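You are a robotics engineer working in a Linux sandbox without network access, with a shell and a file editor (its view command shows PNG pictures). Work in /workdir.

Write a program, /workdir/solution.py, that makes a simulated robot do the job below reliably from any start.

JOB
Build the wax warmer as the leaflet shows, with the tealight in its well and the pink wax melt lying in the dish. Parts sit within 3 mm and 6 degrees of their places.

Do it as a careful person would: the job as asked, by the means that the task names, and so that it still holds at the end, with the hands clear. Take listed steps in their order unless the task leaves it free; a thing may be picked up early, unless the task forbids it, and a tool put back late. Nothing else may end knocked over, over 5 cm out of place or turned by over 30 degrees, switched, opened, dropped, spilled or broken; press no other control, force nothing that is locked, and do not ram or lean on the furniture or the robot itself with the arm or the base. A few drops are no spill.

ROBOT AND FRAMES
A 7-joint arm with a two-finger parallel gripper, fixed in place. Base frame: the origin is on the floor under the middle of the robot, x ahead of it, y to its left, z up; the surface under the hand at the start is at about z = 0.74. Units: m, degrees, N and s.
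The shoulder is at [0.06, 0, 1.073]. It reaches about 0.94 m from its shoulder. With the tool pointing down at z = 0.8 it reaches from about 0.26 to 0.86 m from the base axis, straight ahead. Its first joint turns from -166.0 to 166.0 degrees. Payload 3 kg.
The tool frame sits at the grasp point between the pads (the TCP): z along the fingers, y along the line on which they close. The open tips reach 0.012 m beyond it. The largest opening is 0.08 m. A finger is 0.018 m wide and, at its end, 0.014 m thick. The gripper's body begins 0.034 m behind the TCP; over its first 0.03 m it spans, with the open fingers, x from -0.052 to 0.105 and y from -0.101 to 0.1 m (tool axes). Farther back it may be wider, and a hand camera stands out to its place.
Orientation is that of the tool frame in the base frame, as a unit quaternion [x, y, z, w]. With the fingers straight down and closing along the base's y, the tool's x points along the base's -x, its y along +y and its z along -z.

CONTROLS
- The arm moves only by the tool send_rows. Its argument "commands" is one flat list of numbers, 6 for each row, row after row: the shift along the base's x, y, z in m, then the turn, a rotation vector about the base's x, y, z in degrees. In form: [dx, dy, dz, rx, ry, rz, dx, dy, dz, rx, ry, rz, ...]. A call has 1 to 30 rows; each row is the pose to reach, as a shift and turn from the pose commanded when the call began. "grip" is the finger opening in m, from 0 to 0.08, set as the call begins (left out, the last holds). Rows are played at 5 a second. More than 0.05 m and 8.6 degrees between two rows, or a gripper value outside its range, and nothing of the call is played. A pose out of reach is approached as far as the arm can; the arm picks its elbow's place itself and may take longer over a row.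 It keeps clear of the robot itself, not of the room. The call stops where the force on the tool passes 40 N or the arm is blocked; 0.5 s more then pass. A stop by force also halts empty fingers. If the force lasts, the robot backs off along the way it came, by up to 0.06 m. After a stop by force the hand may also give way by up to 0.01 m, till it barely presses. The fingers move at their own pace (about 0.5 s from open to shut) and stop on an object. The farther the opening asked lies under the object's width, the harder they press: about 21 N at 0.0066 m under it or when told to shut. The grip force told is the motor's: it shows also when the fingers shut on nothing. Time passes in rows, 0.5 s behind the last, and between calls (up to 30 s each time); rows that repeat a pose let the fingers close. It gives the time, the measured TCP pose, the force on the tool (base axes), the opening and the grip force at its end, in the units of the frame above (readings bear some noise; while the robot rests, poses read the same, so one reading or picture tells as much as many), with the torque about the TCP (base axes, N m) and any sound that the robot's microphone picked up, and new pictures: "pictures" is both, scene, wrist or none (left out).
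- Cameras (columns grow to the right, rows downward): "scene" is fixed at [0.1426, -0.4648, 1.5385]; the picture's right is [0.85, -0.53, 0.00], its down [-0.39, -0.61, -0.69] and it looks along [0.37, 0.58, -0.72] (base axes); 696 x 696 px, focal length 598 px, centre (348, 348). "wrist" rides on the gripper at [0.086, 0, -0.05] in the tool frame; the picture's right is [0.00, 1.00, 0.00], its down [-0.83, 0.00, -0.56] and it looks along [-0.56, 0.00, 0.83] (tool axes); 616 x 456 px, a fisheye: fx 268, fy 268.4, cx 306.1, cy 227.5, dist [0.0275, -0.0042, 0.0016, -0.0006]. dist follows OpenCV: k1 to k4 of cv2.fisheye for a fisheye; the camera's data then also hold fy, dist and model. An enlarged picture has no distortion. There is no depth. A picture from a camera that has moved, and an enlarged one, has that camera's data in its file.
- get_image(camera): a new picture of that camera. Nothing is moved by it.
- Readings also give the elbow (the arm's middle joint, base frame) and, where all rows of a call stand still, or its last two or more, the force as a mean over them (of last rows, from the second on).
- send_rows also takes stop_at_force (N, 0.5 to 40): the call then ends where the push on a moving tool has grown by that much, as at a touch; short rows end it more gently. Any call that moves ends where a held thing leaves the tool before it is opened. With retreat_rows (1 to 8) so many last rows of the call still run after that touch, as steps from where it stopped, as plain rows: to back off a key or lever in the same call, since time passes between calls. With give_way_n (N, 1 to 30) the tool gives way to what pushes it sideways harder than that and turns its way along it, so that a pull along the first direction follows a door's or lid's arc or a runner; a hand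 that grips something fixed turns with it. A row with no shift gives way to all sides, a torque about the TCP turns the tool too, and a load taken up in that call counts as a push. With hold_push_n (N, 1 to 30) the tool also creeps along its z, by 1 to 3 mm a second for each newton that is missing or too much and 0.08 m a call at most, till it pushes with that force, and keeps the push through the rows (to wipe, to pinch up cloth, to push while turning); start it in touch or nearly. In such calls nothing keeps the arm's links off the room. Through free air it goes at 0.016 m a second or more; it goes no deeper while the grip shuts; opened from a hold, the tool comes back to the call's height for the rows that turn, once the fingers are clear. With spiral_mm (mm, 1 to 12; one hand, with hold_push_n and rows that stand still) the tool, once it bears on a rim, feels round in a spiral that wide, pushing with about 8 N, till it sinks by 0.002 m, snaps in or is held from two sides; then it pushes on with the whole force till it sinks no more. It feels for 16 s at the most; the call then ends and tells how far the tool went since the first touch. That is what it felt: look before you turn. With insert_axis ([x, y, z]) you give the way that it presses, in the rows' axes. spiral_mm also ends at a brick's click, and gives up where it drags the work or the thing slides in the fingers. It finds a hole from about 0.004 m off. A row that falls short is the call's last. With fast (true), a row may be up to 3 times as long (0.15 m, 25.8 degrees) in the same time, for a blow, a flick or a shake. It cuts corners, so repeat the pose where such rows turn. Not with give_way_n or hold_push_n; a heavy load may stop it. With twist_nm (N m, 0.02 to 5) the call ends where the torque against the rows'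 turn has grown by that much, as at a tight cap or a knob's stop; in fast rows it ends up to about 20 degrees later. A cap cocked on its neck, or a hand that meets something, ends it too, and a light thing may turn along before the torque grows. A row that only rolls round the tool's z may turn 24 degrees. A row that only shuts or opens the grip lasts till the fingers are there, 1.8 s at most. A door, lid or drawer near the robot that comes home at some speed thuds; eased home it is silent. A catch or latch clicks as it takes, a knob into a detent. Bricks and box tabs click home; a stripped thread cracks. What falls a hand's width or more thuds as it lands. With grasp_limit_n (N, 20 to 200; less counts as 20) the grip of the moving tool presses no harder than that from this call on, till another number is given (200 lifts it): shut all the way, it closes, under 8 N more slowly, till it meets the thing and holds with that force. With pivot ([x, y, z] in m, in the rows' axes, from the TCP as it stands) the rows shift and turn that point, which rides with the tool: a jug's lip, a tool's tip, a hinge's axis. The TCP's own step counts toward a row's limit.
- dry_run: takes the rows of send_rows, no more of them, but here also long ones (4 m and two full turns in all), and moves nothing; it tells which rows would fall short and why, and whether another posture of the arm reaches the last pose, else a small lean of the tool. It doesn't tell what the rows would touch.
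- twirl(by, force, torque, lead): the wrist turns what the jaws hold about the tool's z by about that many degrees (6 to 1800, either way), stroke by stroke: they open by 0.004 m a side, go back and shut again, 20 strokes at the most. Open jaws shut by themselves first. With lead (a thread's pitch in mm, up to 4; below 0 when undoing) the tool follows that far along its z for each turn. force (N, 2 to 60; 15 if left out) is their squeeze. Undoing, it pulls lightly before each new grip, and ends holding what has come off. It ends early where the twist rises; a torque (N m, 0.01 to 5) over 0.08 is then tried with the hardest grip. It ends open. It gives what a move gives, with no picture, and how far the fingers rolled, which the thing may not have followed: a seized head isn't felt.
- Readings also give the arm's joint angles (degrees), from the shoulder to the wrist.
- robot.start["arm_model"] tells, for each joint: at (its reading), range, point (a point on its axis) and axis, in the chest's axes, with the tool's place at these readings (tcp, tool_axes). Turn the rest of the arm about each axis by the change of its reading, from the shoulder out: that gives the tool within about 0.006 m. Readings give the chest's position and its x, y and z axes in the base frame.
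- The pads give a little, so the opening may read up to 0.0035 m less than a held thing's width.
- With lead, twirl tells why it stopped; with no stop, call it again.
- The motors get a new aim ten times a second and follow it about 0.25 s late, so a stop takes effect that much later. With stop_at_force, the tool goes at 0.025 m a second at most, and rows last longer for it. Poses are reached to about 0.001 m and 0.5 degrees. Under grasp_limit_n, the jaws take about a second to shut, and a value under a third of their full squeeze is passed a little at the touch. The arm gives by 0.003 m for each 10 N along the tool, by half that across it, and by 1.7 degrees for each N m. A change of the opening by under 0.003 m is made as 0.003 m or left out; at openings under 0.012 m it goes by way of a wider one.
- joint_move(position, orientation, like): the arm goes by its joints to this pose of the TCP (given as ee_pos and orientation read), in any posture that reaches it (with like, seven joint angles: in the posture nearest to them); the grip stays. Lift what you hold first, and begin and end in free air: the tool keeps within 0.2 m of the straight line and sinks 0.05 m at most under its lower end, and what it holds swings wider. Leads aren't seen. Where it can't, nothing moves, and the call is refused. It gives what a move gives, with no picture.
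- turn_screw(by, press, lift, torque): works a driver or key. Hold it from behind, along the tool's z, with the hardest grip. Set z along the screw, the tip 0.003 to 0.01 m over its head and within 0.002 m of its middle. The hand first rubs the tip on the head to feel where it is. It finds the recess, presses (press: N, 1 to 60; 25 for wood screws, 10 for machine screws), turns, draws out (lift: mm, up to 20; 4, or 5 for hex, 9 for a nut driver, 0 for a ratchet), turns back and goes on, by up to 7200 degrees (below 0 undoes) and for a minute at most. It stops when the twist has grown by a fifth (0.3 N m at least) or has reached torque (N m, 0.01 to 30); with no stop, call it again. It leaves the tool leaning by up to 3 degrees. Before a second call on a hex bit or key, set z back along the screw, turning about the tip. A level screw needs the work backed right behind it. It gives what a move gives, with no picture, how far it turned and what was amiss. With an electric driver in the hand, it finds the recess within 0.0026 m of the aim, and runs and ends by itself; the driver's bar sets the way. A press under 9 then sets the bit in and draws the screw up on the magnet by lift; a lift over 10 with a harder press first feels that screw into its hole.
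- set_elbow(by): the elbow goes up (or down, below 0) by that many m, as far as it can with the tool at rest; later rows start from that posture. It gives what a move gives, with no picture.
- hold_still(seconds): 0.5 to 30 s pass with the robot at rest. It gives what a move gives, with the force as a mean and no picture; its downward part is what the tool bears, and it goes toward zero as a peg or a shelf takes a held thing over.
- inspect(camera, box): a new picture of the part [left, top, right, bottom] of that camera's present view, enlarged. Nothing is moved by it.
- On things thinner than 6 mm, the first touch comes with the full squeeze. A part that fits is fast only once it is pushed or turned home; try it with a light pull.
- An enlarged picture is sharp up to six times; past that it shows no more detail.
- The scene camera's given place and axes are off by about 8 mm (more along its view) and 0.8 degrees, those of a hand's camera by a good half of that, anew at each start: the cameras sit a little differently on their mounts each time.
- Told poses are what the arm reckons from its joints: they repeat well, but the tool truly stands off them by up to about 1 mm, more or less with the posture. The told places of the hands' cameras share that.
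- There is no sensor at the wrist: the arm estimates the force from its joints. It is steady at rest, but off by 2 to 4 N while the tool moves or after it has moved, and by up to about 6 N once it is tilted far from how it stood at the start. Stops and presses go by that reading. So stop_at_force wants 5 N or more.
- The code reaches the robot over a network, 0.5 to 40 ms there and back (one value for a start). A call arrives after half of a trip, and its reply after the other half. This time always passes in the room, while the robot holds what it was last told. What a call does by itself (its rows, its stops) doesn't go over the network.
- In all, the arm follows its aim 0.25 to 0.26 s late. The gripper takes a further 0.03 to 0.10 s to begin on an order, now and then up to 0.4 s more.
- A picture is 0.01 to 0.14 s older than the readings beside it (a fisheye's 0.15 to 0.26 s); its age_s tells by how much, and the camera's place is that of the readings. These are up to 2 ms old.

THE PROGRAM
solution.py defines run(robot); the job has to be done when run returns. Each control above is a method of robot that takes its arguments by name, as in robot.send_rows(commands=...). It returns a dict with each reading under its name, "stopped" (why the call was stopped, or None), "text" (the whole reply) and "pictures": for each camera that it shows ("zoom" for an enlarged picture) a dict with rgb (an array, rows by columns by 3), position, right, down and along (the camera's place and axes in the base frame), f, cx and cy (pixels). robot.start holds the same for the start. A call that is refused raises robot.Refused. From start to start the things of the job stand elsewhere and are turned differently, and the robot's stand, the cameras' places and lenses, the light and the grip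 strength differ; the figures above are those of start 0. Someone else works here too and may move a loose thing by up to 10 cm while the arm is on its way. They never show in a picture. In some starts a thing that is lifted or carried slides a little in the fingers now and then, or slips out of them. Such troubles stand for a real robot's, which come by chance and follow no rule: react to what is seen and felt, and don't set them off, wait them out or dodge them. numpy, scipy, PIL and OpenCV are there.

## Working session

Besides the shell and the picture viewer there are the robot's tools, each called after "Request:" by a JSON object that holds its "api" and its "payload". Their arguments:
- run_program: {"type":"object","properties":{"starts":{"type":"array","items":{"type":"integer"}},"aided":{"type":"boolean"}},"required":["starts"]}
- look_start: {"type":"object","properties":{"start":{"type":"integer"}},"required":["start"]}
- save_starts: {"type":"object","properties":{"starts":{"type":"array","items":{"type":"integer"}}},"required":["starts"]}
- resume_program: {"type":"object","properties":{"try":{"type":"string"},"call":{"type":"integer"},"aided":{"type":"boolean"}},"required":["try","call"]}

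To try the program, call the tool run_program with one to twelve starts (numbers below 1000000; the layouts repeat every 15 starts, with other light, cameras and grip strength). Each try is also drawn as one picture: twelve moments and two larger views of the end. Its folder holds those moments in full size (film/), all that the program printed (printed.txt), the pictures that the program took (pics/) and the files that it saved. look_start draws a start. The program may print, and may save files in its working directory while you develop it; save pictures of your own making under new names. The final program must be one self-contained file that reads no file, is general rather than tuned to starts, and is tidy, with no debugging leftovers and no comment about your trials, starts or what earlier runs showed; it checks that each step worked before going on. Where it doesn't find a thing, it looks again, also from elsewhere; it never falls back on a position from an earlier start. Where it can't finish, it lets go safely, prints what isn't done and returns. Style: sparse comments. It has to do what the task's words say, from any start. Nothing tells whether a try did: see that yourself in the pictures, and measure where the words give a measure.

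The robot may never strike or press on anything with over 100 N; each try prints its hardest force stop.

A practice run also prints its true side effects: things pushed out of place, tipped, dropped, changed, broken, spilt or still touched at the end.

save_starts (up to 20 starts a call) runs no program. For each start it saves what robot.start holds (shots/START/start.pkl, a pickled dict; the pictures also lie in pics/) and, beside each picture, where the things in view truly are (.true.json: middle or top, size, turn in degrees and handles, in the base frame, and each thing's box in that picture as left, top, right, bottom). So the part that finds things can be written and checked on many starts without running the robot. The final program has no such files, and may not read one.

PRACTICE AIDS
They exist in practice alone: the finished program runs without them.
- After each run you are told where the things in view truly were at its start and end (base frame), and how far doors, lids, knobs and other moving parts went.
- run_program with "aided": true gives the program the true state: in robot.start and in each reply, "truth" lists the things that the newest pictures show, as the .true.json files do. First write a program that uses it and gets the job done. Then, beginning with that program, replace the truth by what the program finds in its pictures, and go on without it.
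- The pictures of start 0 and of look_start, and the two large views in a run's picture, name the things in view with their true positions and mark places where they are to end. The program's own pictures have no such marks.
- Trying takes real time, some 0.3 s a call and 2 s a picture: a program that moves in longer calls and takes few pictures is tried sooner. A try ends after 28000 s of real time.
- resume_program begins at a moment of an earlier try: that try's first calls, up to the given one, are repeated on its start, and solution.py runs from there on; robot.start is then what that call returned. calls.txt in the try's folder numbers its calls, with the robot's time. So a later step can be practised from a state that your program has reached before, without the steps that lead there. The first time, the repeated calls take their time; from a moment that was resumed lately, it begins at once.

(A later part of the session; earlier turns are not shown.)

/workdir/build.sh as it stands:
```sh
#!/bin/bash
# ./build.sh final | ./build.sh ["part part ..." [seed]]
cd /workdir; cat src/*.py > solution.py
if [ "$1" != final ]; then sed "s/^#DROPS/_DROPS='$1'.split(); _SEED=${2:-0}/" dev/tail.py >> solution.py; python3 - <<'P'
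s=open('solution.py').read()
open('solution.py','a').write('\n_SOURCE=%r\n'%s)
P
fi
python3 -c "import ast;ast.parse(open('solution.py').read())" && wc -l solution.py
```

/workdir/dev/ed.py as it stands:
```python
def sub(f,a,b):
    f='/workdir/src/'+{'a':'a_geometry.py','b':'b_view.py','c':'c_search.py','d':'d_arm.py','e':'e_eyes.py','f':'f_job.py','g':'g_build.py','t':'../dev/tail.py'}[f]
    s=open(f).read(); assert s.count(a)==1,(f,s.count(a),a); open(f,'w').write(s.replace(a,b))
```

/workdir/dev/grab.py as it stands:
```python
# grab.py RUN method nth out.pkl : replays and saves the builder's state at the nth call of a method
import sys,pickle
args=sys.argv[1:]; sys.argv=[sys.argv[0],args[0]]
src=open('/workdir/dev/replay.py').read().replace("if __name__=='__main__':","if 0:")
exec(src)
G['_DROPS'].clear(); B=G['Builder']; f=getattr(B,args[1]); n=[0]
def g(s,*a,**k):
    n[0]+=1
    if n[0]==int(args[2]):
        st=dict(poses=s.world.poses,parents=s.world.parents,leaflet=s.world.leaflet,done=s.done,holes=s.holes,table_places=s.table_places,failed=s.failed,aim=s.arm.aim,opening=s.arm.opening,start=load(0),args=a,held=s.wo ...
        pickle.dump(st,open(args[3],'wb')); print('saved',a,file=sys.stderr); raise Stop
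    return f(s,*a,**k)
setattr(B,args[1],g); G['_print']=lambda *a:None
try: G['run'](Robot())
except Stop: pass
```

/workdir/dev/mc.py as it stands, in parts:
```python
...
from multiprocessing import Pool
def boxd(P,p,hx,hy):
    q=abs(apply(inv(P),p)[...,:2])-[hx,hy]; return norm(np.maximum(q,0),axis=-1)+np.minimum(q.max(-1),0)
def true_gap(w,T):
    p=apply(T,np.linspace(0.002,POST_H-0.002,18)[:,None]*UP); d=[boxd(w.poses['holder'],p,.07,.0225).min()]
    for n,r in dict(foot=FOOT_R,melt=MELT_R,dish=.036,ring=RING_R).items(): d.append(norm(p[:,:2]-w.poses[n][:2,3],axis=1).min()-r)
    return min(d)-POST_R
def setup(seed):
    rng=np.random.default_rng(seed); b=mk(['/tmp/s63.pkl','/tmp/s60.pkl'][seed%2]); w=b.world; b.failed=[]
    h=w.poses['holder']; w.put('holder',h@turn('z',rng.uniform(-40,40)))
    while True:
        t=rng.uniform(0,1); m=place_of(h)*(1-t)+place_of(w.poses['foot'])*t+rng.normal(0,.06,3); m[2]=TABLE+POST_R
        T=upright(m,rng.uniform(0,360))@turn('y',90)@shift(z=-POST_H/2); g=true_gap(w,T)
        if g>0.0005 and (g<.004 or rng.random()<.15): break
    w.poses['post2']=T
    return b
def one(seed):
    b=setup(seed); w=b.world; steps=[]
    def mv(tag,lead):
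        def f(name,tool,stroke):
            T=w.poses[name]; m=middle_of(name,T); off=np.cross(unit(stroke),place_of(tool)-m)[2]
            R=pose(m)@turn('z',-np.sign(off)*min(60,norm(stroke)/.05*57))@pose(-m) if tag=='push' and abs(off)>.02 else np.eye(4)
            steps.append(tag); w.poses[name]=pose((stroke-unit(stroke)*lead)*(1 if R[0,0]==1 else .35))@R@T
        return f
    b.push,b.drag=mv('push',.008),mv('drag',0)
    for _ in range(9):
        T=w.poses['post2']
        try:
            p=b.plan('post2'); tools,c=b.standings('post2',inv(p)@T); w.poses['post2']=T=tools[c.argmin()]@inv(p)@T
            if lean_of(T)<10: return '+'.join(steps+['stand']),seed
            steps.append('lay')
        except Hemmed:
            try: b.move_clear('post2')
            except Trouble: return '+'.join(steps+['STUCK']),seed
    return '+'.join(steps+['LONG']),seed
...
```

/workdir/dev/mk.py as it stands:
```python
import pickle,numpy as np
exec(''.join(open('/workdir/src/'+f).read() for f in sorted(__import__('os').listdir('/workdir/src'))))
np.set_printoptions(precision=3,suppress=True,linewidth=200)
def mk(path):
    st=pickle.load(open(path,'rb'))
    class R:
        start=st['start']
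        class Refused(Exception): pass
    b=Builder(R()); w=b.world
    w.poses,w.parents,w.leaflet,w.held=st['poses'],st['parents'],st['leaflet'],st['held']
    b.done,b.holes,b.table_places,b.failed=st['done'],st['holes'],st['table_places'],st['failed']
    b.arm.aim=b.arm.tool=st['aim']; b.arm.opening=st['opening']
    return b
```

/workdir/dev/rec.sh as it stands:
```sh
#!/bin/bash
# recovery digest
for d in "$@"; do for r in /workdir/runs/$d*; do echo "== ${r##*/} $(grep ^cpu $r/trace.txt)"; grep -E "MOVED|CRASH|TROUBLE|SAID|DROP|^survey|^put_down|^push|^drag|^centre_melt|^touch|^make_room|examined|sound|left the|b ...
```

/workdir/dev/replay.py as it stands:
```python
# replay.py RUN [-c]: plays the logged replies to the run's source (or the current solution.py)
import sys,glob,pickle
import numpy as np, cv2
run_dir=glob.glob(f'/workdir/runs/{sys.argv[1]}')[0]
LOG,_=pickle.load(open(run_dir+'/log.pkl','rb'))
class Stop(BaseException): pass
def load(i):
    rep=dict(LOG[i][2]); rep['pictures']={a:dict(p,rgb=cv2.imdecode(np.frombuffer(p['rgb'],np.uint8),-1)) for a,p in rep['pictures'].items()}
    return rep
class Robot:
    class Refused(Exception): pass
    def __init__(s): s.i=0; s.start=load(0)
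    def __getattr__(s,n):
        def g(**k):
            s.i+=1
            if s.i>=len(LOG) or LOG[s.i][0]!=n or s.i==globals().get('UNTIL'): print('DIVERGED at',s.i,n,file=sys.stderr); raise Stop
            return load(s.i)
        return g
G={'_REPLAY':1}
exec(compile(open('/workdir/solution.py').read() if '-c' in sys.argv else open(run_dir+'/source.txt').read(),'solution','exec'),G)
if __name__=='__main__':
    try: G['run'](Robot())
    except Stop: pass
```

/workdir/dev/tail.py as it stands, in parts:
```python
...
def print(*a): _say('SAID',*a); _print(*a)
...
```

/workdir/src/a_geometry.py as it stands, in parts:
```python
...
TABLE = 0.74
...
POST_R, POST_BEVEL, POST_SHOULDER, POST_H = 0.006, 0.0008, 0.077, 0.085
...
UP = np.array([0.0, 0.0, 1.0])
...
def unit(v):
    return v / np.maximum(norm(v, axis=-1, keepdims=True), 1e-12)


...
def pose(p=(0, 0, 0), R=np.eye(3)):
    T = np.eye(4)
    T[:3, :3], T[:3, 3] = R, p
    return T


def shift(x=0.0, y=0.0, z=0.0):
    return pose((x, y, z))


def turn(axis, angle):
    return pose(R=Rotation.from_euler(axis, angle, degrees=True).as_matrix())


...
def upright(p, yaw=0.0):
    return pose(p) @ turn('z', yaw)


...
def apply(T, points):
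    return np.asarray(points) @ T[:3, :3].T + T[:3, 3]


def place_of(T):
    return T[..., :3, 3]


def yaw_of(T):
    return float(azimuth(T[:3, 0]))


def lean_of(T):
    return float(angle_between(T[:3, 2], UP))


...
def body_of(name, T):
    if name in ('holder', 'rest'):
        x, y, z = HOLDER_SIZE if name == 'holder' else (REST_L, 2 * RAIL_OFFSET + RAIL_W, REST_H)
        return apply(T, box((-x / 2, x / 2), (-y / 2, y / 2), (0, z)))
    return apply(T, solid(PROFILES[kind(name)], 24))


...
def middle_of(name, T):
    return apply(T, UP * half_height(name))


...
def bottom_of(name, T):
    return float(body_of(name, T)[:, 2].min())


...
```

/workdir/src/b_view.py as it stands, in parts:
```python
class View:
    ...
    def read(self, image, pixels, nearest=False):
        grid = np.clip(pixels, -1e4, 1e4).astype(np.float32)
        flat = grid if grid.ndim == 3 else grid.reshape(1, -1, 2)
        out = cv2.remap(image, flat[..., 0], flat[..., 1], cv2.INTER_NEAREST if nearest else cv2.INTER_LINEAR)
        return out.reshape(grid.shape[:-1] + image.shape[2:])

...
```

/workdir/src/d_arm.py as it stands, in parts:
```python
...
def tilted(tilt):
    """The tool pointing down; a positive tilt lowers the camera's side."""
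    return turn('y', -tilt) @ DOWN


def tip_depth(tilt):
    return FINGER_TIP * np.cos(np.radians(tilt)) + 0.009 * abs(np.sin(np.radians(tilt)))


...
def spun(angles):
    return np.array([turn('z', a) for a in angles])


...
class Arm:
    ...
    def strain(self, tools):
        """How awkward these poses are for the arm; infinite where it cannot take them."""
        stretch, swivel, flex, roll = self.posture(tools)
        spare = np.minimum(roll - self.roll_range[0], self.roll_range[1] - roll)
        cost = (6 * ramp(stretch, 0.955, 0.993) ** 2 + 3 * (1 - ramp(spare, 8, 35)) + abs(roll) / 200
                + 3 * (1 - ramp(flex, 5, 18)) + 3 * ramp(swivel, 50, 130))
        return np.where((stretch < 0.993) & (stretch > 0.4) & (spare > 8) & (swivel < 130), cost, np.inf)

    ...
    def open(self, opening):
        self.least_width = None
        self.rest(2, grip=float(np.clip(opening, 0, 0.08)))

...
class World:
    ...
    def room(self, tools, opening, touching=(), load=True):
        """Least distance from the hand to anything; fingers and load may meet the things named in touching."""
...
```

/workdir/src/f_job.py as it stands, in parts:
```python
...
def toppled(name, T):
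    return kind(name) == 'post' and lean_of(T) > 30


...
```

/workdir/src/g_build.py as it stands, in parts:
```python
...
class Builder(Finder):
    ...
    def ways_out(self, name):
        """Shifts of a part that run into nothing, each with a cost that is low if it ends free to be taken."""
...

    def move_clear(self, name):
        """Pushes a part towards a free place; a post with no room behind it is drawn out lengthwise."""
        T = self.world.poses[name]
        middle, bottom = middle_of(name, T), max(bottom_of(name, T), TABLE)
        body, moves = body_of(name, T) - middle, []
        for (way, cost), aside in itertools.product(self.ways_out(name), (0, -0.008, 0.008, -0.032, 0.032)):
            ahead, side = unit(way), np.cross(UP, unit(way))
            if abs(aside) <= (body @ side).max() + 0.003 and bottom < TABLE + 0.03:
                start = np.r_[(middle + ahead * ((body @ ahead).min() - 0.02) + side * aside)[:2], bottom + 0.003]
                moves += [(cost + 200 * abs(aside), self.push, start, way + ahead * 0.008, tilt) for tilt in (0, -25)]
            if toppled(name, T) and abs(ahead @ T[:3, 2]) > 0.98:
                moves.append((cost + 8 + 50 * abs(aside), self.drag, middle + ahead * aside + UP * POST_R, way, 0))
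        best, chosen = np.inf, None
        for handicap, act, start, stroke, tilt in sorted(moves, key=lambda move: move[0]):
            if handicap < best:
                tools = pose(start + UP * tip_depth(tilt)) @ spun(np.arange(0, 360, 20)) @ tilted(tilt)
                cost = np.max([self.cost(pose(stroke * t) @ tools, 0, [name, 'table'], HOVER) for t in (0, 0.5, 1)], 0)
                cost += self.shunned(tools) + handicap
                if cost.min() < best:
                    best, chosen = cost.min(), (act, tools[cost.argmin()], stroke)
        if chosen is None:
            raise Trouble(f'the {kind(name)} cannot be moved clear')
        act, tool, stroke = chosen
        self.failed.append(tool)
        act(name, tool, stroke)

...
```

Request:
{"api": "run_program", "payload": {"starts": [60,63,68,69,70,71,72,73,74,76,77,79], "aided": true}}

```text
start 60: the program ran to its end; ended at 516 s after 277 calls; force stops 0; side effects: none; picture: runs/035_start60/film.png
truly, at the start (base frame, m): warmer foot middle [0.61, 0.127, 0.751], turned -4.0 degrees; brass post middle [0.613, 0.353, 0.788], turned -92.0 degrees; brass post middle [0.611, 0.308, 0.788], turned -92.0 degrees; brass post middle [0.61, 0.263, 0.788], turned -92.0 degrees; tealight middle [0.399, 0.253, 0.748], turned -8.0 degrees; dish ring middle [0.54, -0.022, 0.755], turned -88.0 degrees; wax dish middle [0.624, -0.265, 0.755], turned -76.0 degrees; wax melt middle [0.711, 0.237, 0.748], turned -39.0 degrees; ring rest middle [0.54, -0.022, 0.746], turned -108.0 degrees
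truly, at the end (base frame, m): warmer foot middle [0.61, 0.127, 0.751], turned -4.0 degrees; brass post middle [0.613, 0.353, 0.788], turned -92.0 degrees; brass post middle [0.611, 0.308, 0.788], turned -92.0 degrees; brass post middle [0.757, -0.006, 0.746], turned -180.0 degrees; tealight middle [0.61, 0.128, 0.764], turned -45.0 degrees; dish ring middle [0.54, -0.022, 0.755], turned -88.0 degrees; wax dish middle [0.624, -0.265, 0.755], turned -76.0 degrees; wax melt middle [0.711, 0.237, 0.748], turned -39.0 degrees; leaflet middle [0.867, 0.078, 0.873], turned -93.0 degrees; ring rest middle [0.54, -0.022, 0.746], turned -108.0 degrees; post holder middle [0.611, 0.308, 0.751], turned -92.0 degrees
Stopped: the post cannot be reached. Not set in: post1, post2, post3, ring, dish, melt.

start 63: the program ran to its end; ended at 369 s after 247 calls; force stops 0; side effects: none; picture: runs/035_start63/film.png
truly, at the start (base frame, m): warmer foot middle [0.566, 0.191, 0.751], turned 132.0 degrees; brass post middle [0.527, 0.427, 0.788], turned -123.0 degrees; brass post middle [0.502, 0.389, 0.788], turned -123.0 degrees; brass post middle [0.478, 0.351, 0.788], turned -123.0 degrees; tealight middle [0.681, 0.488, 0.748], turned -67.0 degrees; dish ring middle [0.609, -0.002, 0.755], turned -74.0 degrees; wax dish middle [0.58, -0.191, 0.755], turned 6.0 degrees; wax melt middle [0.651, 0.321, 0.748], turned 22.0 degrees; ring rest middle [0.609, -0.002, 0.746], turned -94.0 degrees
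truly, at the end (base frame, m): warmer foot middle [0.515, 0.157, 0.751], turned 131.0 degrees; brass post middle [0.48, 0.127, 0.789], turned -162.0 degrees; brass post middle [0.507, 0.203, 0.789], turned 180.0 degrees; brass post middle [0.559, 0.142, 0.789], turned 57.0 degrees; tealight middle [0.516, 0.157, 0.764], turned -26.0 degrees; dish ring middle [0.609, -0.002, 0.755], turned -74.0 degrees; wax dish middle [0.58, -0.191, 0.755], turned 6.0 degrees; wax melt middle [0.659, 0.325, 0.748], turned 17.0 degrees; ring rest middle [0.609, -0.002, 0.746], turned -94.0 degrees; post holder middle [0.502, 0.389, 0.751], turned -123.0 degrees; leaflet middle [0.891, 0.164, 0.873], turned -90.0 degrees

start 68: the program ran to its end; ended at 518 s after 320 calls; force stops 0; side effects: warmer post1 was dropped, not set down; warmer post3 was dropped, not set down; picture: runs/035_start68/film.png
truly, at the start (base frame, m): warmer foot middle [0.48, 0.004, 0.751], turned 44.0 degrees; brass post middle [0.634, 0.159, 0.788], turned -64.0 degrees; brass post middle [0.653, 0.118, 0.788], turned -64.0 degrees; brass post middle [0.673, 0.078, 0.788], turned -64.0 degrees; tealight middle [0.715, -0.026, 0.748], turned -81.0 degrees; dish ring middle [0.611, -0.209, 0.755], turned -97.0 degrees; wax dish middle [0.535, -0.347, 0.755], turned 122.0 degrees; wax melt middle [0.639, 0.253, 0.748], turned 75.0 degrees; ring rest middle [0.611, -0.209, 0.746], turned -117.0 degrees
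truly, at the end (base frame, m): warmer foot middle [0.48, 0.004, 0.751], turned 44.0 degrees; brass post middle [0.448, 0.037, 0.789], turned 177.0 degrees; brass post middle [0.467, -0.04, 0.789], turned -46.0 degrees; brass post middle [0.524, 0.015, 0.789], turned 11.0 degrees; tealight middle [0.48, 0.004, 0.764], turned -81.0 degrees; dish ring middle [0.611, -0.209, 0.755], turned -97.0 degrees; wax dish middle [0.535, -0.347, 0.755], turned 122.0 degrees; wax melt middle [0.639, 0.253, 0.748], turned 75.0 degrees; post holder middle [0.653, 0.118, 0.751], turned -64.0 degrees; ring rest middle [0.611, -0.209, 0.746], turned -117.0 degrees

start 69: the program ran to its end; ended at 267 s after 178 calls; force stops 0; side effects: none; picture: runs/035_start69/film.png
truly, at the start (base frame, m): warmer foot middle [0.399, 0.541, 0.751], turned -136.0 degrees; brass post middle [0.285, 0.747, 0.788], turned -30.0 degrees; brass post middle [0.324, 0.724, 0.788], turned -30.0 degrees; brass post middle [0.363, 0.701, 0.788], turned -30.0 degrees; tealight middle [0.268, 0.572, 0.748], turned -37.0 degrees; dish ring middle [0.535, 0.42, 0.755], turned 4.0 degrees; wax dish middle [0.69, 0.328, 0.755], turned -98.0 degrees; wax melt middle [0.453, 0.737, 0.748], turned 11.0 degrees; ring rest middle [0.535, 0.42, 0.746], turned -16.0 degrees
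truly, at the end (base frame, m): warmer foot middle [0.399, 0.541, 0.751], turned -136.0 degrees; brass post middle [0.354, 0.529, 0.789], turned -90.0 degrees; brass post middle [0.431, 0.507, 0.789], turned 9.0 degrees; brass post middle [0.411, 0.585, 0.789], turned -57.0 degrees; tealight middle [0.398, 0.541, 0.764], turned -11.0 degrees; dish ring middle [0.535, 0.42, 0.755], turned 4.0 degrees; wax melt middle [0.453, 0.737, 0.748], turned 11.0 degrees; post holder middle [0.324, 0.724, 0.751], turned -30.0 degrees; ring rest middle [0.535, 0.42, 0.746], turned -16.0 degrees; leaflet middle [0.588, 0.815, 0.873], turned -42.0 degrees

start 70: the program ran to its end; ended at 486 s after 261 calls; force stops 0; side effects: none; picture: runs/035_start70/film.png
truly, at the start (base frame, m): warmer foot middle [0.391, 0.4, 0.751], turned 38.0 degrees; brass post middle [0.351, 0.671, 0.788], turned -46.0 degrees; brass post middle [0.382, 0.639, 0.788], turned -46.0 degrees; brass post middle [0.413, 0.606, 0.788], turned -46.0 degrees; tealight middle [0.42, 0.752, 0.748], turned 104.0 degrees; dish ring middle [0.551, 0.306, 0.755], turned -28.0 degrees; wax dish middle [0.692, 0.21, 0.755], turned -153.0 degrees; wax melt middle [0.489, 0.461, 0.748], turned 66.0 degrees; ring rest middle [0.551, 0.306, 0.746], turned -48.0 degrees
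truly, at the end (base frame, m): warmer foot middle [0.391, 0.4, 0.751], turned 38.0 degrees; brass post middle [0.351, 0.671, 0.788], turned -46.0 degrees; brass post middle [0.382, 0.639, 0.788], turned -46.0 degrees; brass post middle [0.413, 0.606, 0.788], turned -46.0 degrees; tealight middle [0.401, 0.624, 0.782], turned 43.0 degrees; dish ring middle [0.551, 0.306, 0.755], turned -28.0 degrees; wax dish middle [0.692, 0.21, 0.755], turned -153.0 degrees; wax melt middle [0.489, 0.461, 0.748], turned 66.0 degrees; ring rest middle [0.551, 0.306, 0.746], turned -48.0 degrees
Stopped: there is no place to look from. Not set in: tealight, post1, post2, post3, ring, dish, melt.

start 71: the program ran to its end; ended at 462 s after 280 calls; force stops 0; side effects: none; picture: runs/035_start71/film.png
truly, at the start (base frame, m): warmer foot middle [0.469, 0.46, 0.751], turned -61.0 degrees; brass post middle [0.467, 0.631, 0.788], turned -44.0 degrees; brass post middle [0.5, 0.6, 0.788], turned -44.0 degrees; brass post middle [0.532, 0.569, 0.788], turned -44.0 degrees; tealight middle [0.413, 0.786, 0.748], turned -116.0 degrees; dish ring middle [0.62, 0.36, 0.755], turned -42.0 degrees; wax dish middle [0.605, 0.142, 0.755], turned 140.0 degrees; wax melt middle [0.296, 0.423, 0.748], turned -3.0 degrees; ring rest middle [0.62, 0.36, 0.746], turned -62.0 degrees; post holder middle [0.5, 0.6, 0.751], turned -44.0 degrees
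truly, at the end (base frame, m): warmer foot middle [0.469, 0.46, 0.751], turned -60.0 degrees; brass post middle [0.469, 0.414, 0.789], turned -128.0 degrees; brass post middle [0.429, 0.483, 0.789], turned -176.0 degrees; brass post middle [0.509, 0.482, 0.789], turned -71.0 degrees; tealight middle [0.468, 0.46, 0.764], turned -36.0 degrees; dish ring middle [0.62, 0.36, 0.755], turned -42.0 degrees; wax dish middle [0.605, 0.142, 0.755], turned 140.0 degrees; wax melt middle [0.296, 0.423, 0.748], turned -3.0 degrees; ring rest middle [0.62, 0.36, 0.746], turned -62.0 degrees; post holder middle [0.5, 0.6, 0.751], turned -44.0 degrees; leaflet middle [0.709, 0.654, 0.873], turned -32.0 degrees

start 72: the program ran to its end; ended at 742 s after 481 calls; force stops 0; side effects: none; picture: runs/035_start72/film.png
truly, at the start (base frame, m): warmer foot middle [0.448, 0.557, 0.751], turned -50.0 degrees; brass post middle [0.194, 0.696, 0.788], turned -28.0 degrees; brass post middle [0.234, 0.674, 0.788], turned -28.0 degrees; brass post middle [0.273, 0.653, 0.788], turned -28.0 degrees; tealight middle [0.291, 0.791, 0.748], turned -128.0 degrees; dish ring middle [0.529, 0.349, 0.755], turned -33.0 degrees; wax dish middle [0.737, 0.375, 0.755], turned -35.0 degrees; wax melt middle [0.348, 0.675, 0.748], turned 25.0 degrees; post holder middle [0.234, 0.674, 0.751], turned -28.0 degrees; ring rest middle [0.529, 0.349, 0.746], turned -53.0 degrees
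truly, at the end (base frame, m): warmer foot middle [0.448, 0.557, 0.751], turned -50.0 degrees; brass post middle [0.455, 0.512, 0.789], turned 26.0 degrees; brass post middle [0.404, 0.573, 0.789], turned -28.0 degrees; brass post middle [0.483, 0.587, 0.789], turned -62.0 degrees; tealight middle [0.448, 0.557, 0.764], turned 62.0 degrees; dish ring middle [0.529, 0.349, 0.755], turned -33.0 degrees; wax dish middle [0.737, 0.375, 0.755], turned -35.0 degrees; wax melt middle [0.348, 0.675, 0.748], turned 25.0 degrees; ring rest middle [0.529, 0.349, 0.746], turned -53.0 degrees; leaflet middle [0.657, 0.74, 0.873], turned -56.0 degrees; post holder middle [0.234, 0.674, 0.751], turned -29.0 degrees

start 73: the program ran to its end; ended at 555 s after 293 calls; force stops 0; side effects: none; picture: runs/035_start73/film.png
truly, at the start (base frame, m): warmer foot middle [0.626, 0.04, 0.751], turned 165.0 degrees; brass post middle [0.614, 0.291, 0.788], turned -91.0 degrees; brass post middle [0.612, 0.246, 0.788], turned -91.0 degrees; brass post middle [0.611, 0.201, 0.788], turned -91.0 degrees; tealight middle [0.461, 0.01, 0.748], turned -69.0 degrees; dish ring middle [0.525, -0.142, 0.755], turned -85.0 degrees; wax dish middle [0.62, -0.327, 0.755], turned -166.0 degrees; wax melt middle [0.531, 0.176, 0.748], turned -170.0 degrees; post holder middle [0.612, 0.246, 0.751], turned -91.0 degrees
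truly, at the end (base frame, m): warmer foot middle [0.626, 0.04, 0.751], turned 165.0 degrees; brass post middle [0.614, 0.291, 0.788], turned -91.0 degrees; brass post middle [0.612, 0.246, 0.788], turned -91.0 degrees; brass post middle [0.727, -0.077, 0.746], turned 5.0 degrees; tealight middle [0.626, 0.04, 0.764], turned -16.0 degrees; dish ring middle [0.525, -0.142, 0.755], turned -85.0 degrees; wax dish middle [0.62, -0.327, 0.755], turned -166.0 degrees; wax melt middle [0.531, 0.176, 0.748], turned -170.0 degrees; leaflet middle [0.841, -0.04, 0.873], turned -85.0 degrees; ring rest middle [0.525, -0.142, 0.746], turned -105.0 degrees; post holder middle [0.612, 0.246, 0.751], turned -91.0 degrees
Stopped: the post cannot be reached. Not set in: post1, post2, post3, ring, dish, melt.

start 74: the program ran to its end; ended at 331 s after 226 calls; force stops 0; side effects: none; picture: runs/035_start74/film.png
truly, at the start (base frame, m): warmer foot middle [0.55, 0.093, 0.751], turned 47.0 degrees; brass post middle [0.554, 0.351, 0.788], turned -72.0 degrees; brass post middle [0.568, 0.308, 0.788], turned -72.0 degrees; brass post middle [0.582, 0.266, 0.788], turned -72.0 degrees; tealight middle [0.733, 0.116, 0.748], turned 39.0 degrees; dish ring middle [0.677, -0.133, 0.755], turned -99.0 degrees; wax dish middle [0.837, -0.219, 0.755], turned 2.0 degrees; wax melt middle [0.752, 0.214, 0.748], turned -68.0 degrees; ring rest middle [0.677, -0.133, 0.746], turned -119.0 degrees
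truly, at the end (base frame, m): warmer foot middle [0.55, 0.093, 0.751], turned 47.0 degrees; brass post middle [0.517, 0.124, 0.789], turned -101.0 degrees; brass post middle [0.54, 0.048, 0.789], turned -116.0 degrees; brass post middle [0.594, 0.106, 0.789], turned -94.0 degrees; tealight middle [0.55, 0.093, 0.764], turned 39.0 degrees; dish ring middle [0.677, -0.133, 0.755], turned -99.0 degrees; wax dish middle [0.837, -0.219, 0.755], turned 2.0 degrees; wax melt middle [0.752, 0.214, 0.748], turned -68.0 degrees; post holder middle [0.568, 0.308, 0.751], turned -72.0 degrees; ring rest middle [0.677, -0.133, 0.746], turned -119.0 degrees; leaflet middle [0.924, 0.119, 0.873], turned -91.0 degrees

start 76: the program ran to its end; ended at 358 s after 231 calls; force stops 0; side effects: none; picture: runs/035_start76/film.png
truly, at the start (base frame, m): warmer foot middle [0.499, 0.612, 0.751], turned -40.0 degrees; brass post middle [0.31, 0.554, 0.788], turned -24.0 degrees; brass post middle [0.351, 0.536, 0.788], turned -24.0 degrees; brass post middle [0.392, 0.517, 0.788], turned -24.0 degrees; tealight middle [0.281, 0.698, 0.748], turned 176.0 degrees; dish ring middle [0.644, 0.466, 0.755], turned 2.0 degrees; wax dish middle [0.766, 0.357, 0.755], turned 133.0 degrees; wax melt middle [0.256, 0.808, 0.748], turned 23.0 degrees; post holder middle [0.351, 0.536, 0.751], turned -24.0 degrees; ring rest middle [0.644, 0.466, 0.746], turned -18.0 degrees
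truly, at the end (base frame, m): warmer foot middle [0.5, 0.612, 0.751], turned -40.0 degrees; brass post middle [0.515, 0.569, 0.789], turned 11.0 degrees; brass post middle [0.454, 0.62, 0.789], turned 143.0 degrees; brass post middle [0.529, 0.647, 0.789], turned -74.0 degrees; tealight middle [0.499, 0.612, 0.764], turned 162.0 degrees; dish ring middle [0.644, 0.466, 0.755], turned 2.0 degrees; wax melt middle [0.256, 0.808, 0.748], turned 23.0 degrees; ring rest middle [0.644, 0.466, 0.746], turned -18.0 degrees; post holder middle [0.351, 0.535, 0.751], turned -24.0 degrees; leaflet middle [0.78, 0.734, 0.873], turned -43.0 degrees

start 77: the program ran to its end; ended at 520 s after 332 calls; force stops 0; side effects: none; picture: runs/035_start77/film.png
truly, at the start (base frame, m): warmer foot middle [0.319, 0.53, 0.751], turned -140.0 degrees; brass post middle [0.271, 0.796, 0.788], turned -50.0 degrees; brass post middle [0.3, 0.762, 0.788], turned -50.0 degrees; brass post middle [0.328, 0.727, 0.788], turned -50.0 degrees; tealight middle [0.184, 0.727, 0.748], turned 137.0 degrees; dish ring middle [0.5, 0.429, 0.755], turned -24.0 degrees; wax dish middle [0.625, 0.303, 0.755], turned -50.0 degrees; wax melt middle [0.382, 0.662, 0.748], turned -135.0 degrees
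truly, at the end (base frame, m): warmer foot middle [0.319, 0.53, 0.751], turned -140.0 degrees; brass post middle [0.274, 0.522, 0.789], turned 9.0 degrees; brass post middle [0.348, 0.495, 0.789], turned 99.0 degrees; brass post middle [0.335, 0.573, 0.789], turned -67.0 degrees; tealight middle [0.319, 0.529, 0.764], turned -23.0 degrees; dish ring middle [0.504, 0.427, 0.755], turned -23.0 degrees; wax dish middle [0.625, 0.303, 0.755], turned -50.0 degrees; wax melt middle [0.382, 0.662, 0.748], turned -135.0 degrees; post holder middle [0.3, 0.762, 0.751], turned -50.0 degrees; ring rest middle [0.502, 0.43, 0.746], turned -44.0 degrees; leaflet middle [0.604, 0.793, 0.873], turned -43.0 degrees

start 79: the program ran to its end; ended at 272 s after 173 calls; force stops 0; side effects: none; picture: runs/035_start79/film.png
truly, at the start (base frame, m): warmer foot middle [0.558, 0.088, 0.751], turned -4.0 degrees; brass post middle [0.685, 0.293, 0.788], turned -81.0 degrees; brass post middle [0.692, 0.248, 0.788], turned -81.0 degrees; brass post middle [0.699, 0.204, 0.788], turned -81.0 degrees; tealight middle [0.699, 0.014, 0.748], turned 11.0 degrees; dish ring middle [0.52, -0.07, 0.755], turned -74.0 degrees; wax dish middle [0.609, -0.322, 0.755], turned 98.0 degrees; wax melt middle [0.511, 0.232, 0.748], turned -165.0 degrees; ring rest middle [0.52, -0.07, 0.746], turned -94.0 degrees; post holder middle [0.692, 0.248, 0.751], turned -81.0 degrees; leaflet middle [0.897, 0.02, 0.873], turned -93.0 degrees
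truly, at the end (base frame, m): warmer foot middle [0.558, 0.088, 0.751], turned -4.0 degrees; brass post middle [0.516, 0.068, 0.789], turned -85.0 degrees; brass post middle [0.561, 0.134, 0.789], turned -61.0 degrees; brass post middle [0.596, 0.062, 0.789], turned 14.0 degrees; tealight middle [0.557, 0.087, 0.764], turned 21.0 degrees; dish ring middle [0.52, -0.07, 0.755], turned -74.0 degrees; wax melt middle [0.511, 0.232, 0.748], turned -165.0 degrees; ring rest middle [0.52, -0.07, 0.746], turned -94.0 degrees; post holder middle [0.692, 0.248, 0.751], turned -81.0 degrees; leaflet middle [0.897, 0.02, 0.873], turned -93.0 degrees
```

```bash
cd /workdir; N=26 dev/rec.sh 035_start60 035_start73 035_start70; N=40 dev/rec.sh 035_start63 035_start72
```

```text
== 035_start60 cpu 64 calls 274
DROP 13 19
MOVED tealight [0.582, 0.152, 0.77] -35.0 0
ex True [582.  151.3 762. ] lean 0.0 yaw -0
DROP 10 15
ex True [750.2 138.  746. ] lean 90.0 yaw -81
TROUBLE Hemmed the post cannot be reached
make_room post1
push post1
ex True [752.6 117.5 746. ] lean 90.0 yaw -83
TROUBLE Hemmed the post cannot be reached
make_room post1
push post1
ex True [755.2  96.7 746. ] lean 90.0 yaw -86
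TROUBLE Hemmed the post cannot be reached
make_room post1
push post1
ex True [756.9  76.1 746. ] lean 90.0 yaw -88
TROUBLE Hemmed the post cannot be reached
make_room post1
push post1
ex True [757.   55.9 746. ] lean 90.0 yaw -89
TROUBLE Hemmed the post cannot be reached
make_room post1
push post1
ex True [757.2  35.8 746. ] lean 90.0 yaw -90
TROUBLE Hemmed the post cannot be reached
== 035_start73 cpu 64 calls 290
DROP 5 11
MOVED tealight [0.546, 0.026, 0.758] -71.0 42
ex True [551.4  27.  752.1] lean 40.7 yaw 178
ex True [626.4  40.1 756.5] lean 0.0 yaw 82
DROP 11 14
ex True [714.8  24.5 746. ] lean 90.0 yaw 83
TROUBLE Hemmed the post cannot be reached
make_room post1
drag post1
ex True [700.4 -74.2 746. ] lean 90.0 yaw 82
TROUBLE Hemmed the post cannot be reached
make_room post1
push post1
ex True [701.8 -53.  746. ] lean 90.0 yaw 84
TROUBLE Hemmed the post cannot be reached
make_room post1
push post1
ex True [704.1 -32.2 746. ] lean 90.0 yaw 86
TROUBLE Hemmed the post cannot be reached
make_room post1
push post1
ex True [ 705.2 -132.7  746. ] lean 90.0 yaw 90
TROUBLE Hemmed the post cannot be reached
make_room post1
push post1
ex True [ 705.5 -112.4  746. ] lean 90.0 yaw 90
== 035_start70 cpu 96 calls 260
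DROP 14 22
MOVED tealight [0.401, 0.624, 0.782] 43.0 60
ex False 
survey
ex False 
survey
3    ex False 
survey
3    ex False 
TROUBLE Trouble the tealight was not found
ex False 
survey
TROUBLE Trouble there is no place to look from
ex False 
survey
TROUBLE Trouble there is no place to look from
ex False 
survey
TROUBLE Trouble there is no place to look from
ex False 
survey
TROUBLE Trouble there is no place to look from
ex False 
survey
TROUBLE Trouble there is no place to look from
ex False 
== 035_start63 cpu 33 calls 240
DROP 17 20
MOVED warmer foot [0.515, 0.157, 0.751] 131.0 0
MOVED tealight [0.514, 0.158, 0.764] -26.0 0
ex True [514.4 157.3 756.9] lean 0.0 yaw 149
DROP 8 17
MOVED wax melt [0.659, 0.325, 0.748] 18.0 0
ex False 
survey
ex True [631.4 327.9 746. ] lean 90.0 yaw -63
put_down
touch_down
ex True [574.  298.4 740. ] lean 0.0 yaw -0
DROP 6 15
ex True [502.3 315.9 740. ] lean 0.0 yaw -0
DROP 9 19
ex True [500.8 268.9 740. ] lean 0.0 yaw 0
== 035_start72 cpu 62 calls 474
DROP 14 20
MOVED tealight [0.291, 0.787, 0.748] -128.0 0
ex True [290.5 787.1 740. ] lean 0.0 yaw 0
ex True [447.5 557.7 756.5] lean 0.0 yaw -163
DROP 8 16
ex True [396.3 615.5 740. ] lean 0.0 yaw 0
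DROP 14 17
ex False 
survey
ex True [219.9 527.3 746. ] lean 90.0 yaw -63
put_down
touch_down
#161 t266 rows22  [251.3 465.1 831.8] F [-1.5 -0.6 -0.8] w0.0 stopped in row 3: the held thing left the tool
ex True [235.7 531.7 746. ] lean 90.0 yaw -64
put_down
touch_down
ex True [571.3 477.1 740. ] lean 0.0 yaw -0
DROP 12 20
ex True [385.9 559.9 762. ] lean 0.0 yaw -0
#250 t409 rows15  [404.4 546.2 912.9] F [-0.5 -0.9 -1.4] w0.0 stopped in row 5: the held thing left the tool
ex False 
survey
2    ex False 
survey
ex False 
survey
ex False 
TROUBLE Trouble the post was not found
ex False 
survey
2    ex False 
survey
ex False 
survey
ex False 
TROUBLE Trouble the post was not found
ex False 
survey
2    ex False 
survey
```

```bash
cd /workdir && (python3 dev/grab.py 035_start60 make_room 1 /tmp/t60.pkl & python3 dev/grab.py 035_start73 make_room 5 /tmp/t73.pkl; wait) 2>&1; cat > /tmp/why4.py <<'P'
exec(open('/workdir/dev/mk.py').read())
for f in ('/tmp/t60.pkl','/tmp/t73.pkl'):
    b=mk(f); w=b.world; T=w.poses['post1']; print(f,middle_of('post1',T),'leaflet',place_of(w.leaflet),yaw_of(w.leaflet),'in leaflet frame',apply(inv(w.leaflet),middle_of('post1',T)))
    for way,c in b.ways_out('post1'): print('  ',way[:2],'%.1f'%c)
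P
python3 /tmp/why4.py; awk '/^  #250 /{c=1} c' runs/035_start72/trace.txt | grep -v "^  #" | cut -c1-150 | uniq | awk 'NR<25'; grep "examined True" runs/035_start72/trace.txt | tail -3
```

```text
DIVERGED at 66 send_rows
saved ('post1',)
/tmp/t60.pkl [0.757 0.096 0.746] leaflet [0.777 0.09  0.74 ] -94.34528763389824 in leaflet frame [-0.004 -0.021  0.006]
   [ 0.003 -0.018] 55.4
   [-0.003  0.018] 58.2
   [-0.006  0.04 ] 57.1
   [-0.011  0.069] 55.6
   [-0.018 -0.003] 55.7
   [-0.04  -0.006] 54.5
TROUBLE Dropped it slipped out of the fingers
recover post3
find post3
examine post3
    examined False 
survey
examine post3
    examined False 
examine post3
    examined False 
survey
examine post3
    examined False 
survey
examine post3
    examined False 
TROUBLE Trouble the post was not found
recover post3
find post3
examine post3
    examined False 
survey
examine post3
    examined False 
    examined True [571.3 477.1 740. ] lean 0.0 yaw -0
    examined True [385.9 559.9 762. ] lean 0.0 yaw -0
    examined True [387.9 560.6 762. ] lean 0.0 yaw 3Traceback (most recent call last):
  File "/tmp/why4.py", line 3, in <module>
    b=mk(f); w=b.world; T=w.poses['post1']; print(f,middle_of('post1',T),'leaflet',place_of(w.leaflet),yaw_of(w.leaflet),'in leaflet frame',apply(inv(w.leaflet),middle_of('post1',T)))
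  File "<string>", line 5, in mk
FileNotFoundError: [Errno 2] No such file or directory: '/tmp/t73.pkl'
```

```bash
cd /workdir && python3 - <<'P'
exec(open('dev/ed.py').read())
s=open('src/g_build.py').read()
a=s.index("    def move_clear(self, name):"); b=s.index("        best, chosen = np.inf, None")
s=s[:a]+'''    def move_clear(self, name):
        """Pushes a part towards a free place; a post with no room behind it is drawn or rolled out from above."""
        T = self.world.poses[name]
        middle, bottom = middle_of(name, T), max(bottom_of(name, T), TABLE)
        body, moves = body_of(name, T) - middle, []
        for (way, cost), aside in itertools.product(self.ways_out(name), (0, -0.008, 0.008, -0.032, 0.032)):
            ahead, side = unit(way), np.cross(UP, unit(way))
            if abs(aside) <= (body @ side).max() + 0.003 and bottom < TABLE + 0.03:
                start = np.r_[(middle + ahead * ((body @ ahead).min() - 0.02) + side * aside)[:2], bottom + 0.003]
                moves += [(cost + 200 * abs(aside), self.push, start, way + ahead * 0.008, tilt) for tilt in (0, -25)]
            if toppled(name, T) and lean_of(T) > 80:
                extra, stroke = (8, way) if abs(ahead @ T[:3, 2]) > 0.5 else (12, ahead * 0.016)
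                moves.append((cost + extra + 50 * abs(aside), self.drag, middle + T[:3, 2] * aside + UP * POST_R, stroke, 0))
'''+s[b:]
open('src/g_build.py','w').write(s)
s=open('dev/mc.py').read()
s=s.replace("        T=upright(m,rng.uniform(0,360))@turn('y',90)@shift(z=-POST_H/2); g=true_gap(w,T)\n","""        yaw=rng.uniform(0,360)
        if LEAF: m=apply(w.leaflet,[rng.uniform(-.18,.18),-rng.uniform(.004,.09),POST_R]); yaw=yaw_of(w.leaflet)+rng.normal(0,25)+180*rng.integers(2)
        T=upright(m,yaw)@turn('y',90)@shift(z=-POST_H/2); g=min(true_gap(w,T),-apply(inv(w.leaflet)@T,[UP*0,UP*POST_H])[:,1].max()-.0035)
""").replace("def boxd","LEAF='-l' in sys.argv\ndef boxd").replace("rng.random()<.15","LEAF or rng.random()<.15").replace("            steps.append(tag);","            if tag=='drag' and abs(unit(stroke)@T[:3,2])<.5: steps.append('roll'); w.poses[name]=pose(stroke/2)@T; return\n            steps.append(tag);").replace("range(9)","range(12)")
open('dev/mc.py','w').write(s)
P
export OMP_NUM_THREADS=1 OPENBLAS_NUM_THREADS=1; time python3 dev/mc.py 60 -l
```

```text
Counter({'stand': 15, 'lay+stand': 12, 'push+stand': 6, 'push+lay+stand': 6, 'drag+lay+stand': 5, 'push+STUCK': 3, 'roll+roll+roll+roll+push+stand': 2, 'roll+push+lay+stand': 2, 'drag+stand': 1, 'push+roll+roll+roll+roll+push+lay+stand': 1, 'push+roll+roll+push+STUCK': 1, 'roll+roll+roll+roll+push+lay+stand': 1, 'roll+roll+roll+push+lay+stand': 1, 'roll+push+roll+drag+stand': 1, 'lay+lay+stand': 1, 'push+push+stand': 1, 'roll+roll+push+lay+stand': 1})
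[('push+STUCK', 12), ('push+STUCK', 21), ('push+roll+roll+push+STUCK', 29), ('push+STUCK', 30)]
real	1m8.173s
user	2m12.359s
sys	0m0.503s
```

```bash
cd /workdir && grep -A6 "DROP on purpose row 10 15" runs/035_start60/trace.txt | cut -c1-120; ./build.sh stop_post2 && python3 dev/state.py 035_start60 80 1; sed -n 68,82p runs/035_start60/calls.txt
```

```text
DROP on purpose row 10 15
  #83 t134 rows15  [647.9 101.3 866.6] F [0.5 0.5 0.5] w0.0 
TROUBLE Dropped it slipped out of the fingers
recover post1
  #84 t136 rows2 {'grip': 0.027} [647.9 101.3 866.6] F [0.8 0.4 0.5] w27.1 
  #85 t138 rows9  [648.2 101.2 906.4] F [ 1.3  0.  -2.4] w27.1 
find post1
2283 solution.py
{'foot': array([610., 127., 740.]), 'tealight': array([610., 128., 756.]), 'holder': array([612., 308., 740.]), 'ring': array([540., -22., 752.]), 'dish': array([ 624., -265.,  740.]), 'melt': array([711., 237., 740.]), 'rest': array([540., -22., 740.]), 'post1': array([648., 101., 740.]), 'post2': array([612., 308., 746.]), 'post3': array([613., 353., 746.])}
68 105.9 s get_image
69 107.1 s send_rows
70 111.3 s send_rows
71 112.5 s send_rows
72 113.6 s send_rows
73 115.6 s send_rows
74 115.6 s inspect
75 115.8 s inspect
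76 117.4 s send_rows
77 120.2 s send_rows
78 120.2 s inspect
79 122.1 s send_rows
80 122.1 s inspect
81 123.3 s send_rows
82 125.7 s send_rows
```

Request:
{"api": "resume_program", "payload": {"try": "035_start60", "call": 89, "aided": true}}

```text
start 60: the program ran to its end; ended at 478 s after 183 calls; force stops 0; side effects: none; picture: runs/036_start60/film.png
truly, at the start (base frame, m): warmer foot middle [0.61, 0.127, 0.751], turned -4.0 degrees; brass post middle [0.613, 0.353, 0.788], turned -92.0 degrees; brass post middle [0.611, 0.308, 0.788], turned -92.0 degrees; brass post middle [0.61, 0.263, 0.788], turned -92.0 degrees; tealight middle [0.399, 0.253, 0.748], turned -8.0 degrees; dish ring middle [0.54, -0.022, 0.755], turned -88.0 degrees; wax dish middle [0.624, -0.265, 0.755], turned -76.0 degrees; wax melt middle [0.711, 0.237, 0.748], turned -39.0 degrees; ring rest middle [0.54, -0.022, 0.746], turned -108.0 degrees
truly, at the end (base frame, m): warmer foot middle [0.61, 0.127, 0.751], turned -4.0 degrees; brass post middle [0.613, 0.353, 0.788], turned -92.0 degrees; brass post middle [0.611, 0.308, 0.788], turned -92.0 degrees; brass post middle [0.757, 0.097, 0.746], turned -171.0 degrees; tealight middle [0.61, 0.128, 0.764], turned -45.0 degrees; dish ring middle [0.54, -0.022, 0.755], turned -88.0 degrees; wax dish middle [0.624, -0.265, 0.755], turned -76.0 degrees; wax melt middle [0.711, 0.237, 0.748], turned -39.0 degrees; leaflet middle [0.867, 0.078, 0.873], turned -93.0 degrees; post holder middle [0.611, 0.308, 0.751], turned -92.0 degrees; ring rest middle [0.54, -0.022, 0.746], turned -108.0 degrees
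Stopped: the post cannot be reached. Not set in: post1, post2, post3, ring, dish, melt.
```

```bash
cd /workdir && N=60 dev/rec.sh 036 | grep -v "make_room\|Hemmed"; grep -A8 "^drag" runs/036*/trace.txt | cut -c1-170 | head -30
```

```text
== 036_start60 cpu 44 calls 181
TROUBLE Trouble the post cannot be moved clear
ex True [750.1 138.1 746. ] lean 90.0 yaw -81
TROUBLE Trouble the post cannot be moved clear
ex True [750.1 138.1 746. ] lean 90.0 yaw -81
TROUBLE Trouble the post cannot be moved clear
ex True [750.2 138.2 746. ] lean 90.0 yaw -81
TROUBLE Trouble the post cannot be moved clear
ex True [750.3 138.4 746. ] lean 90.0 yaw -81
TROUBLE Trouble the post cannot be moved clear
ex True [750.3 138.3 746. ] lean 90.0 yaw -81
TROUBLE Trouble the post cannot be moved clear
ex True [750.1 138.  746. ] lean 90.0 yaw -81
TROUBLE Trouble the post cannot be moved clear
ex True [750.2 138.1 746. ] lean 90.0 yaw -81
TROUBLE Trouble the post cannot be moved clear
ex True [750.3 137.8 746. ] lean 90.0 yaw -81
TROUBLE Trouble the post cannot be moved clear
ex True [750.2 138.2 746. ] lean 90.0 yaw -81
TROUBLE Trouble the post cannot be moved clear
ex True [750.2 137.9 746. ] lean 90.0 yaw -81
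TROUBLE Trouble the post cannot be moved clear
ex True [750.2 138.1 746. ] lean 90.0 yaw -81
TROUBLE Trouble the post cannot be moved clear
ex True [750.3 138.2 746. ] lean 90.0 yaw -81
TROUBLE Trouble the post cannot be moved clear
ex True [750.3 138.2 746. ] lean 90.0 yaw -81
TROUBLE Trouble the post cannot be moved clear
SAID Stopped: the post cannot be reached. Not set in: post1, post2, post3, ring, dish, melt.
```

```bash
cd /workdir && head -30 runs/036_start60/trace.txt | cut -c1-260 | grep -v "^  #" ; cat > /tmp/why5.py <<'P'
exec(open('/workdir/dev/mk.py').read())
b=mk('/tmp/t60.pkl'); w=b.world; T=w.poses['post1']; m=middle_of('post1',T)
for tilt in (0,-12,-25,12):
    tools=pose(m+UP*(POST_R+tip_depth(tilt)))@spun(np.arange(-20,21,5))@tilted(tilt)
    print(tilt,(w.room(tools,0,['post1','table'])*1e3).round(),b.arm.strain(tools))
b.push=lambda *a:print('push',a[2]); b.drag=lambda *a:print('drag',a[2])
b.move_clear('post1')
P
python3 /tmp/why5.py
```

```text
find post1
examine post1
    joint fit4 0.89 [763.5  55.4 747.8] lean 92.2 yaw 9 brass post ERR[0.3 0.4 0.1] tilt90
    joint fit6 0.89 [751.5 137.8 744. ] lean 87.1 yaw 8 brass post ERR[ 0.6 -1.2  0.1] tilt90
    joint fit8 0.59 [763.2  55.6 746.3] lean 90.5 yaw -81 brass post ERR[-0.4  0.6 -0. ] tilt90
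    joint fit10 0.59 [763.2  55.6 746.3] lean 90.5 yaw -81 brass post ERR[-0.4  0.6 -0. ] tilt90
    joint fit12 0.60 [763.2  55.6 746.3] lean 90.4 yaw 9 brass post ERR[-0.4  0.6  0. ] tilt90
    joint fit14 1.00 [750.3 138.1 745.8] lean 89.7 yaw 9 brass post ERR[-0.2 -0.9  0. ] tilt90
    examined True [750.3 138.1 746. ] lean 90.0 yaw -81
pick post1
TROUBLE Hemmed the post cannot be reached
recover post1
make_room post1
move_clear post1
TROUBLE Trouble the post cannot be moved clear
find post1
examine post1
    joint fit16 0.93 [750.9 138.1 744. ] lean 89.0 yaw -81 brass post ERR[ 0.4 -0.9 -1.2] tilt90
    joint fit18 0.93 [750.9 138.1 744. ] lean 88.9 yaw -81 brass post ERR[ 0.4 -0.9 -1.2] tilt90
    joint fit20 0.75 [763.7  55.8 745.8] lean 91.4 yaw 9 brass post ERR[ 0.2  0.8 -1.3] tilt90
0 [ -5.  -1.   1.   3.   2.  -0.  -3. -10. -16.] [0.139 0.114 0.089 0.064 0.039 0.014 0.011 0.036 0.061]
-12 [-14. -13. -11.  -9. -11. -12. -14. -18. -24.] [0.115 0.095 0.074 0.053 0.032 0.012 0.009 0.03  0.05 ]
-25 [-40. -43. -44. -45. -45. -43. -41. -38. -37.] [2.924 3.935 4.874 5.659   inf   inf   inf   inf 5.748]
12 [ 6. 10. 11. 12. 11. 10.  7.  1. -6.] [0.197 0.164 0.13  0.094 0.058 0.021 0.016 0.053 0.089]
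push [ 0.004 -0.026  0.   ]
```

```bash
cd /workdir && python3 - <<'P'
exec(open('dev/ed.py').read())
sub('g', """                moves += [(cost + 200 * abs(aside), self.push, start, way + ahead * 0.008, tilt) for tilt in (0, -25)]
""", """                moves.append((cost + 200 * abs(aside), self.push, start, way + ahead * 0.008, (0, 15, -25)))
""")
sub('g', """                extra, stroke = (8, way) if abs(ahead @ T[:3, 2]) > 0.5 else (12, ahead * 0.016)
                moves.append((cost + extra + 50 * abs(aside), self.drag, middle + T[:3, 2] * aside + UP * POST_R, stroke, 0))
""", """                start = middle + T[:3, 2] * aside + UP * POST_R
                extra, stroke = (8, way) if abs(ahead @ T[:3, 2]) > 0.5 else (12, ahead * 0.016)
                moves.append((cost + extra + 50 * abs(aside), self.drag, start, stroke, (0, 10)))
""")
sub('g', """        for handicap, act, start, stroke, tilt in sorted(""", """        for handicap, act, start, stroke, tilts in sorted(""")
sub('g', """                tools = pose(start + UP * tip_depth(tilt)) @ spun(np.arange(0, 360, 20)) @ tilted(tilt)
""", """                tools = np.concatenate([pose(start + UP * tip_depth(t)) @ spun(np.arange(0, 360, 15)) @ tilted(t)
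                                        for t in tilts])
""")
P
python3 /tmp/why5.py | tail -1; ./build.sh stop_post2 && python3 dev/state.py 035_start60 80 1 >/dev/null
```

```text
push [ 0.004 -0.026  0.   ]
2285 solution.py
```

Request:
{"api": "resume_program", "payload": {"try": "035_start60", "call": 89, "aided": true}}

```text
start 60: the program ran to its end; ended at 662 s after 247 calls; force stops 0; side effects: none; picture: runs/037_start60/film.png
truly, at the start (base frame, m): warmer foot middle [0.61, 0.127, 0.751], turned -4.0 degrees; brass post middle [0.613, 0.353, 0.788], turned -92.0 degrees; brass post middle [0.611, 0.308, 0.788], turned -92.0 degrees; brass post middle [0.61, 0.263, 0.788], turned -92.0 degrees; tealight middle [0.399, 0.253, 0.748], turned -8.0 degrees; dish ring middle [0.54, -0.022, 0.755], turned -88.0 degrees; wax dish middle [0.624, -0.265, 0.755], turned -76.0 degrees; wax melt middle [0.711, 0.237, 0.748], turned -39.0 degrees; ring rest middle [0.54, -0.022, 0.746], turned -108.0 degrees
truly, at the end (base frame, m): warmer foot middle [0.61, 0.127, 0.751], turned -4.0 degrees; brass post middle [0.613, 0.353, 0.788], turned -92.0 degrees; brass post middle [0.611, 0.308, 0.788], turned -92.0 degrees; brass post middle [0.619, -0.07, 0.783], turned -176.0 degrees; tealight middle [0.61, 0.128, 0.764], turned -45.0 degrees; dish ring middle [0.54, -0.022, 0.755], turned -88.0 degrees; wax dish middle [0.624, -0.265, 0.755], turned -76.0 degrees; wax melt middle [0.711, 0.237, 0.748], turned -39.0 degrees; ring rest middle [0.54, -0.022, 0.746], turned -108.0 degrees; leaflet middle [0.867, 0.078, 0.873], turned -93.0 degrees; post holder middle [0.611, 0.308, 0.751], turned -92.0 degrees
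Stopped: the post cannot be reached. Not set in: post1, post2, post3, ring, dish, melt.
```

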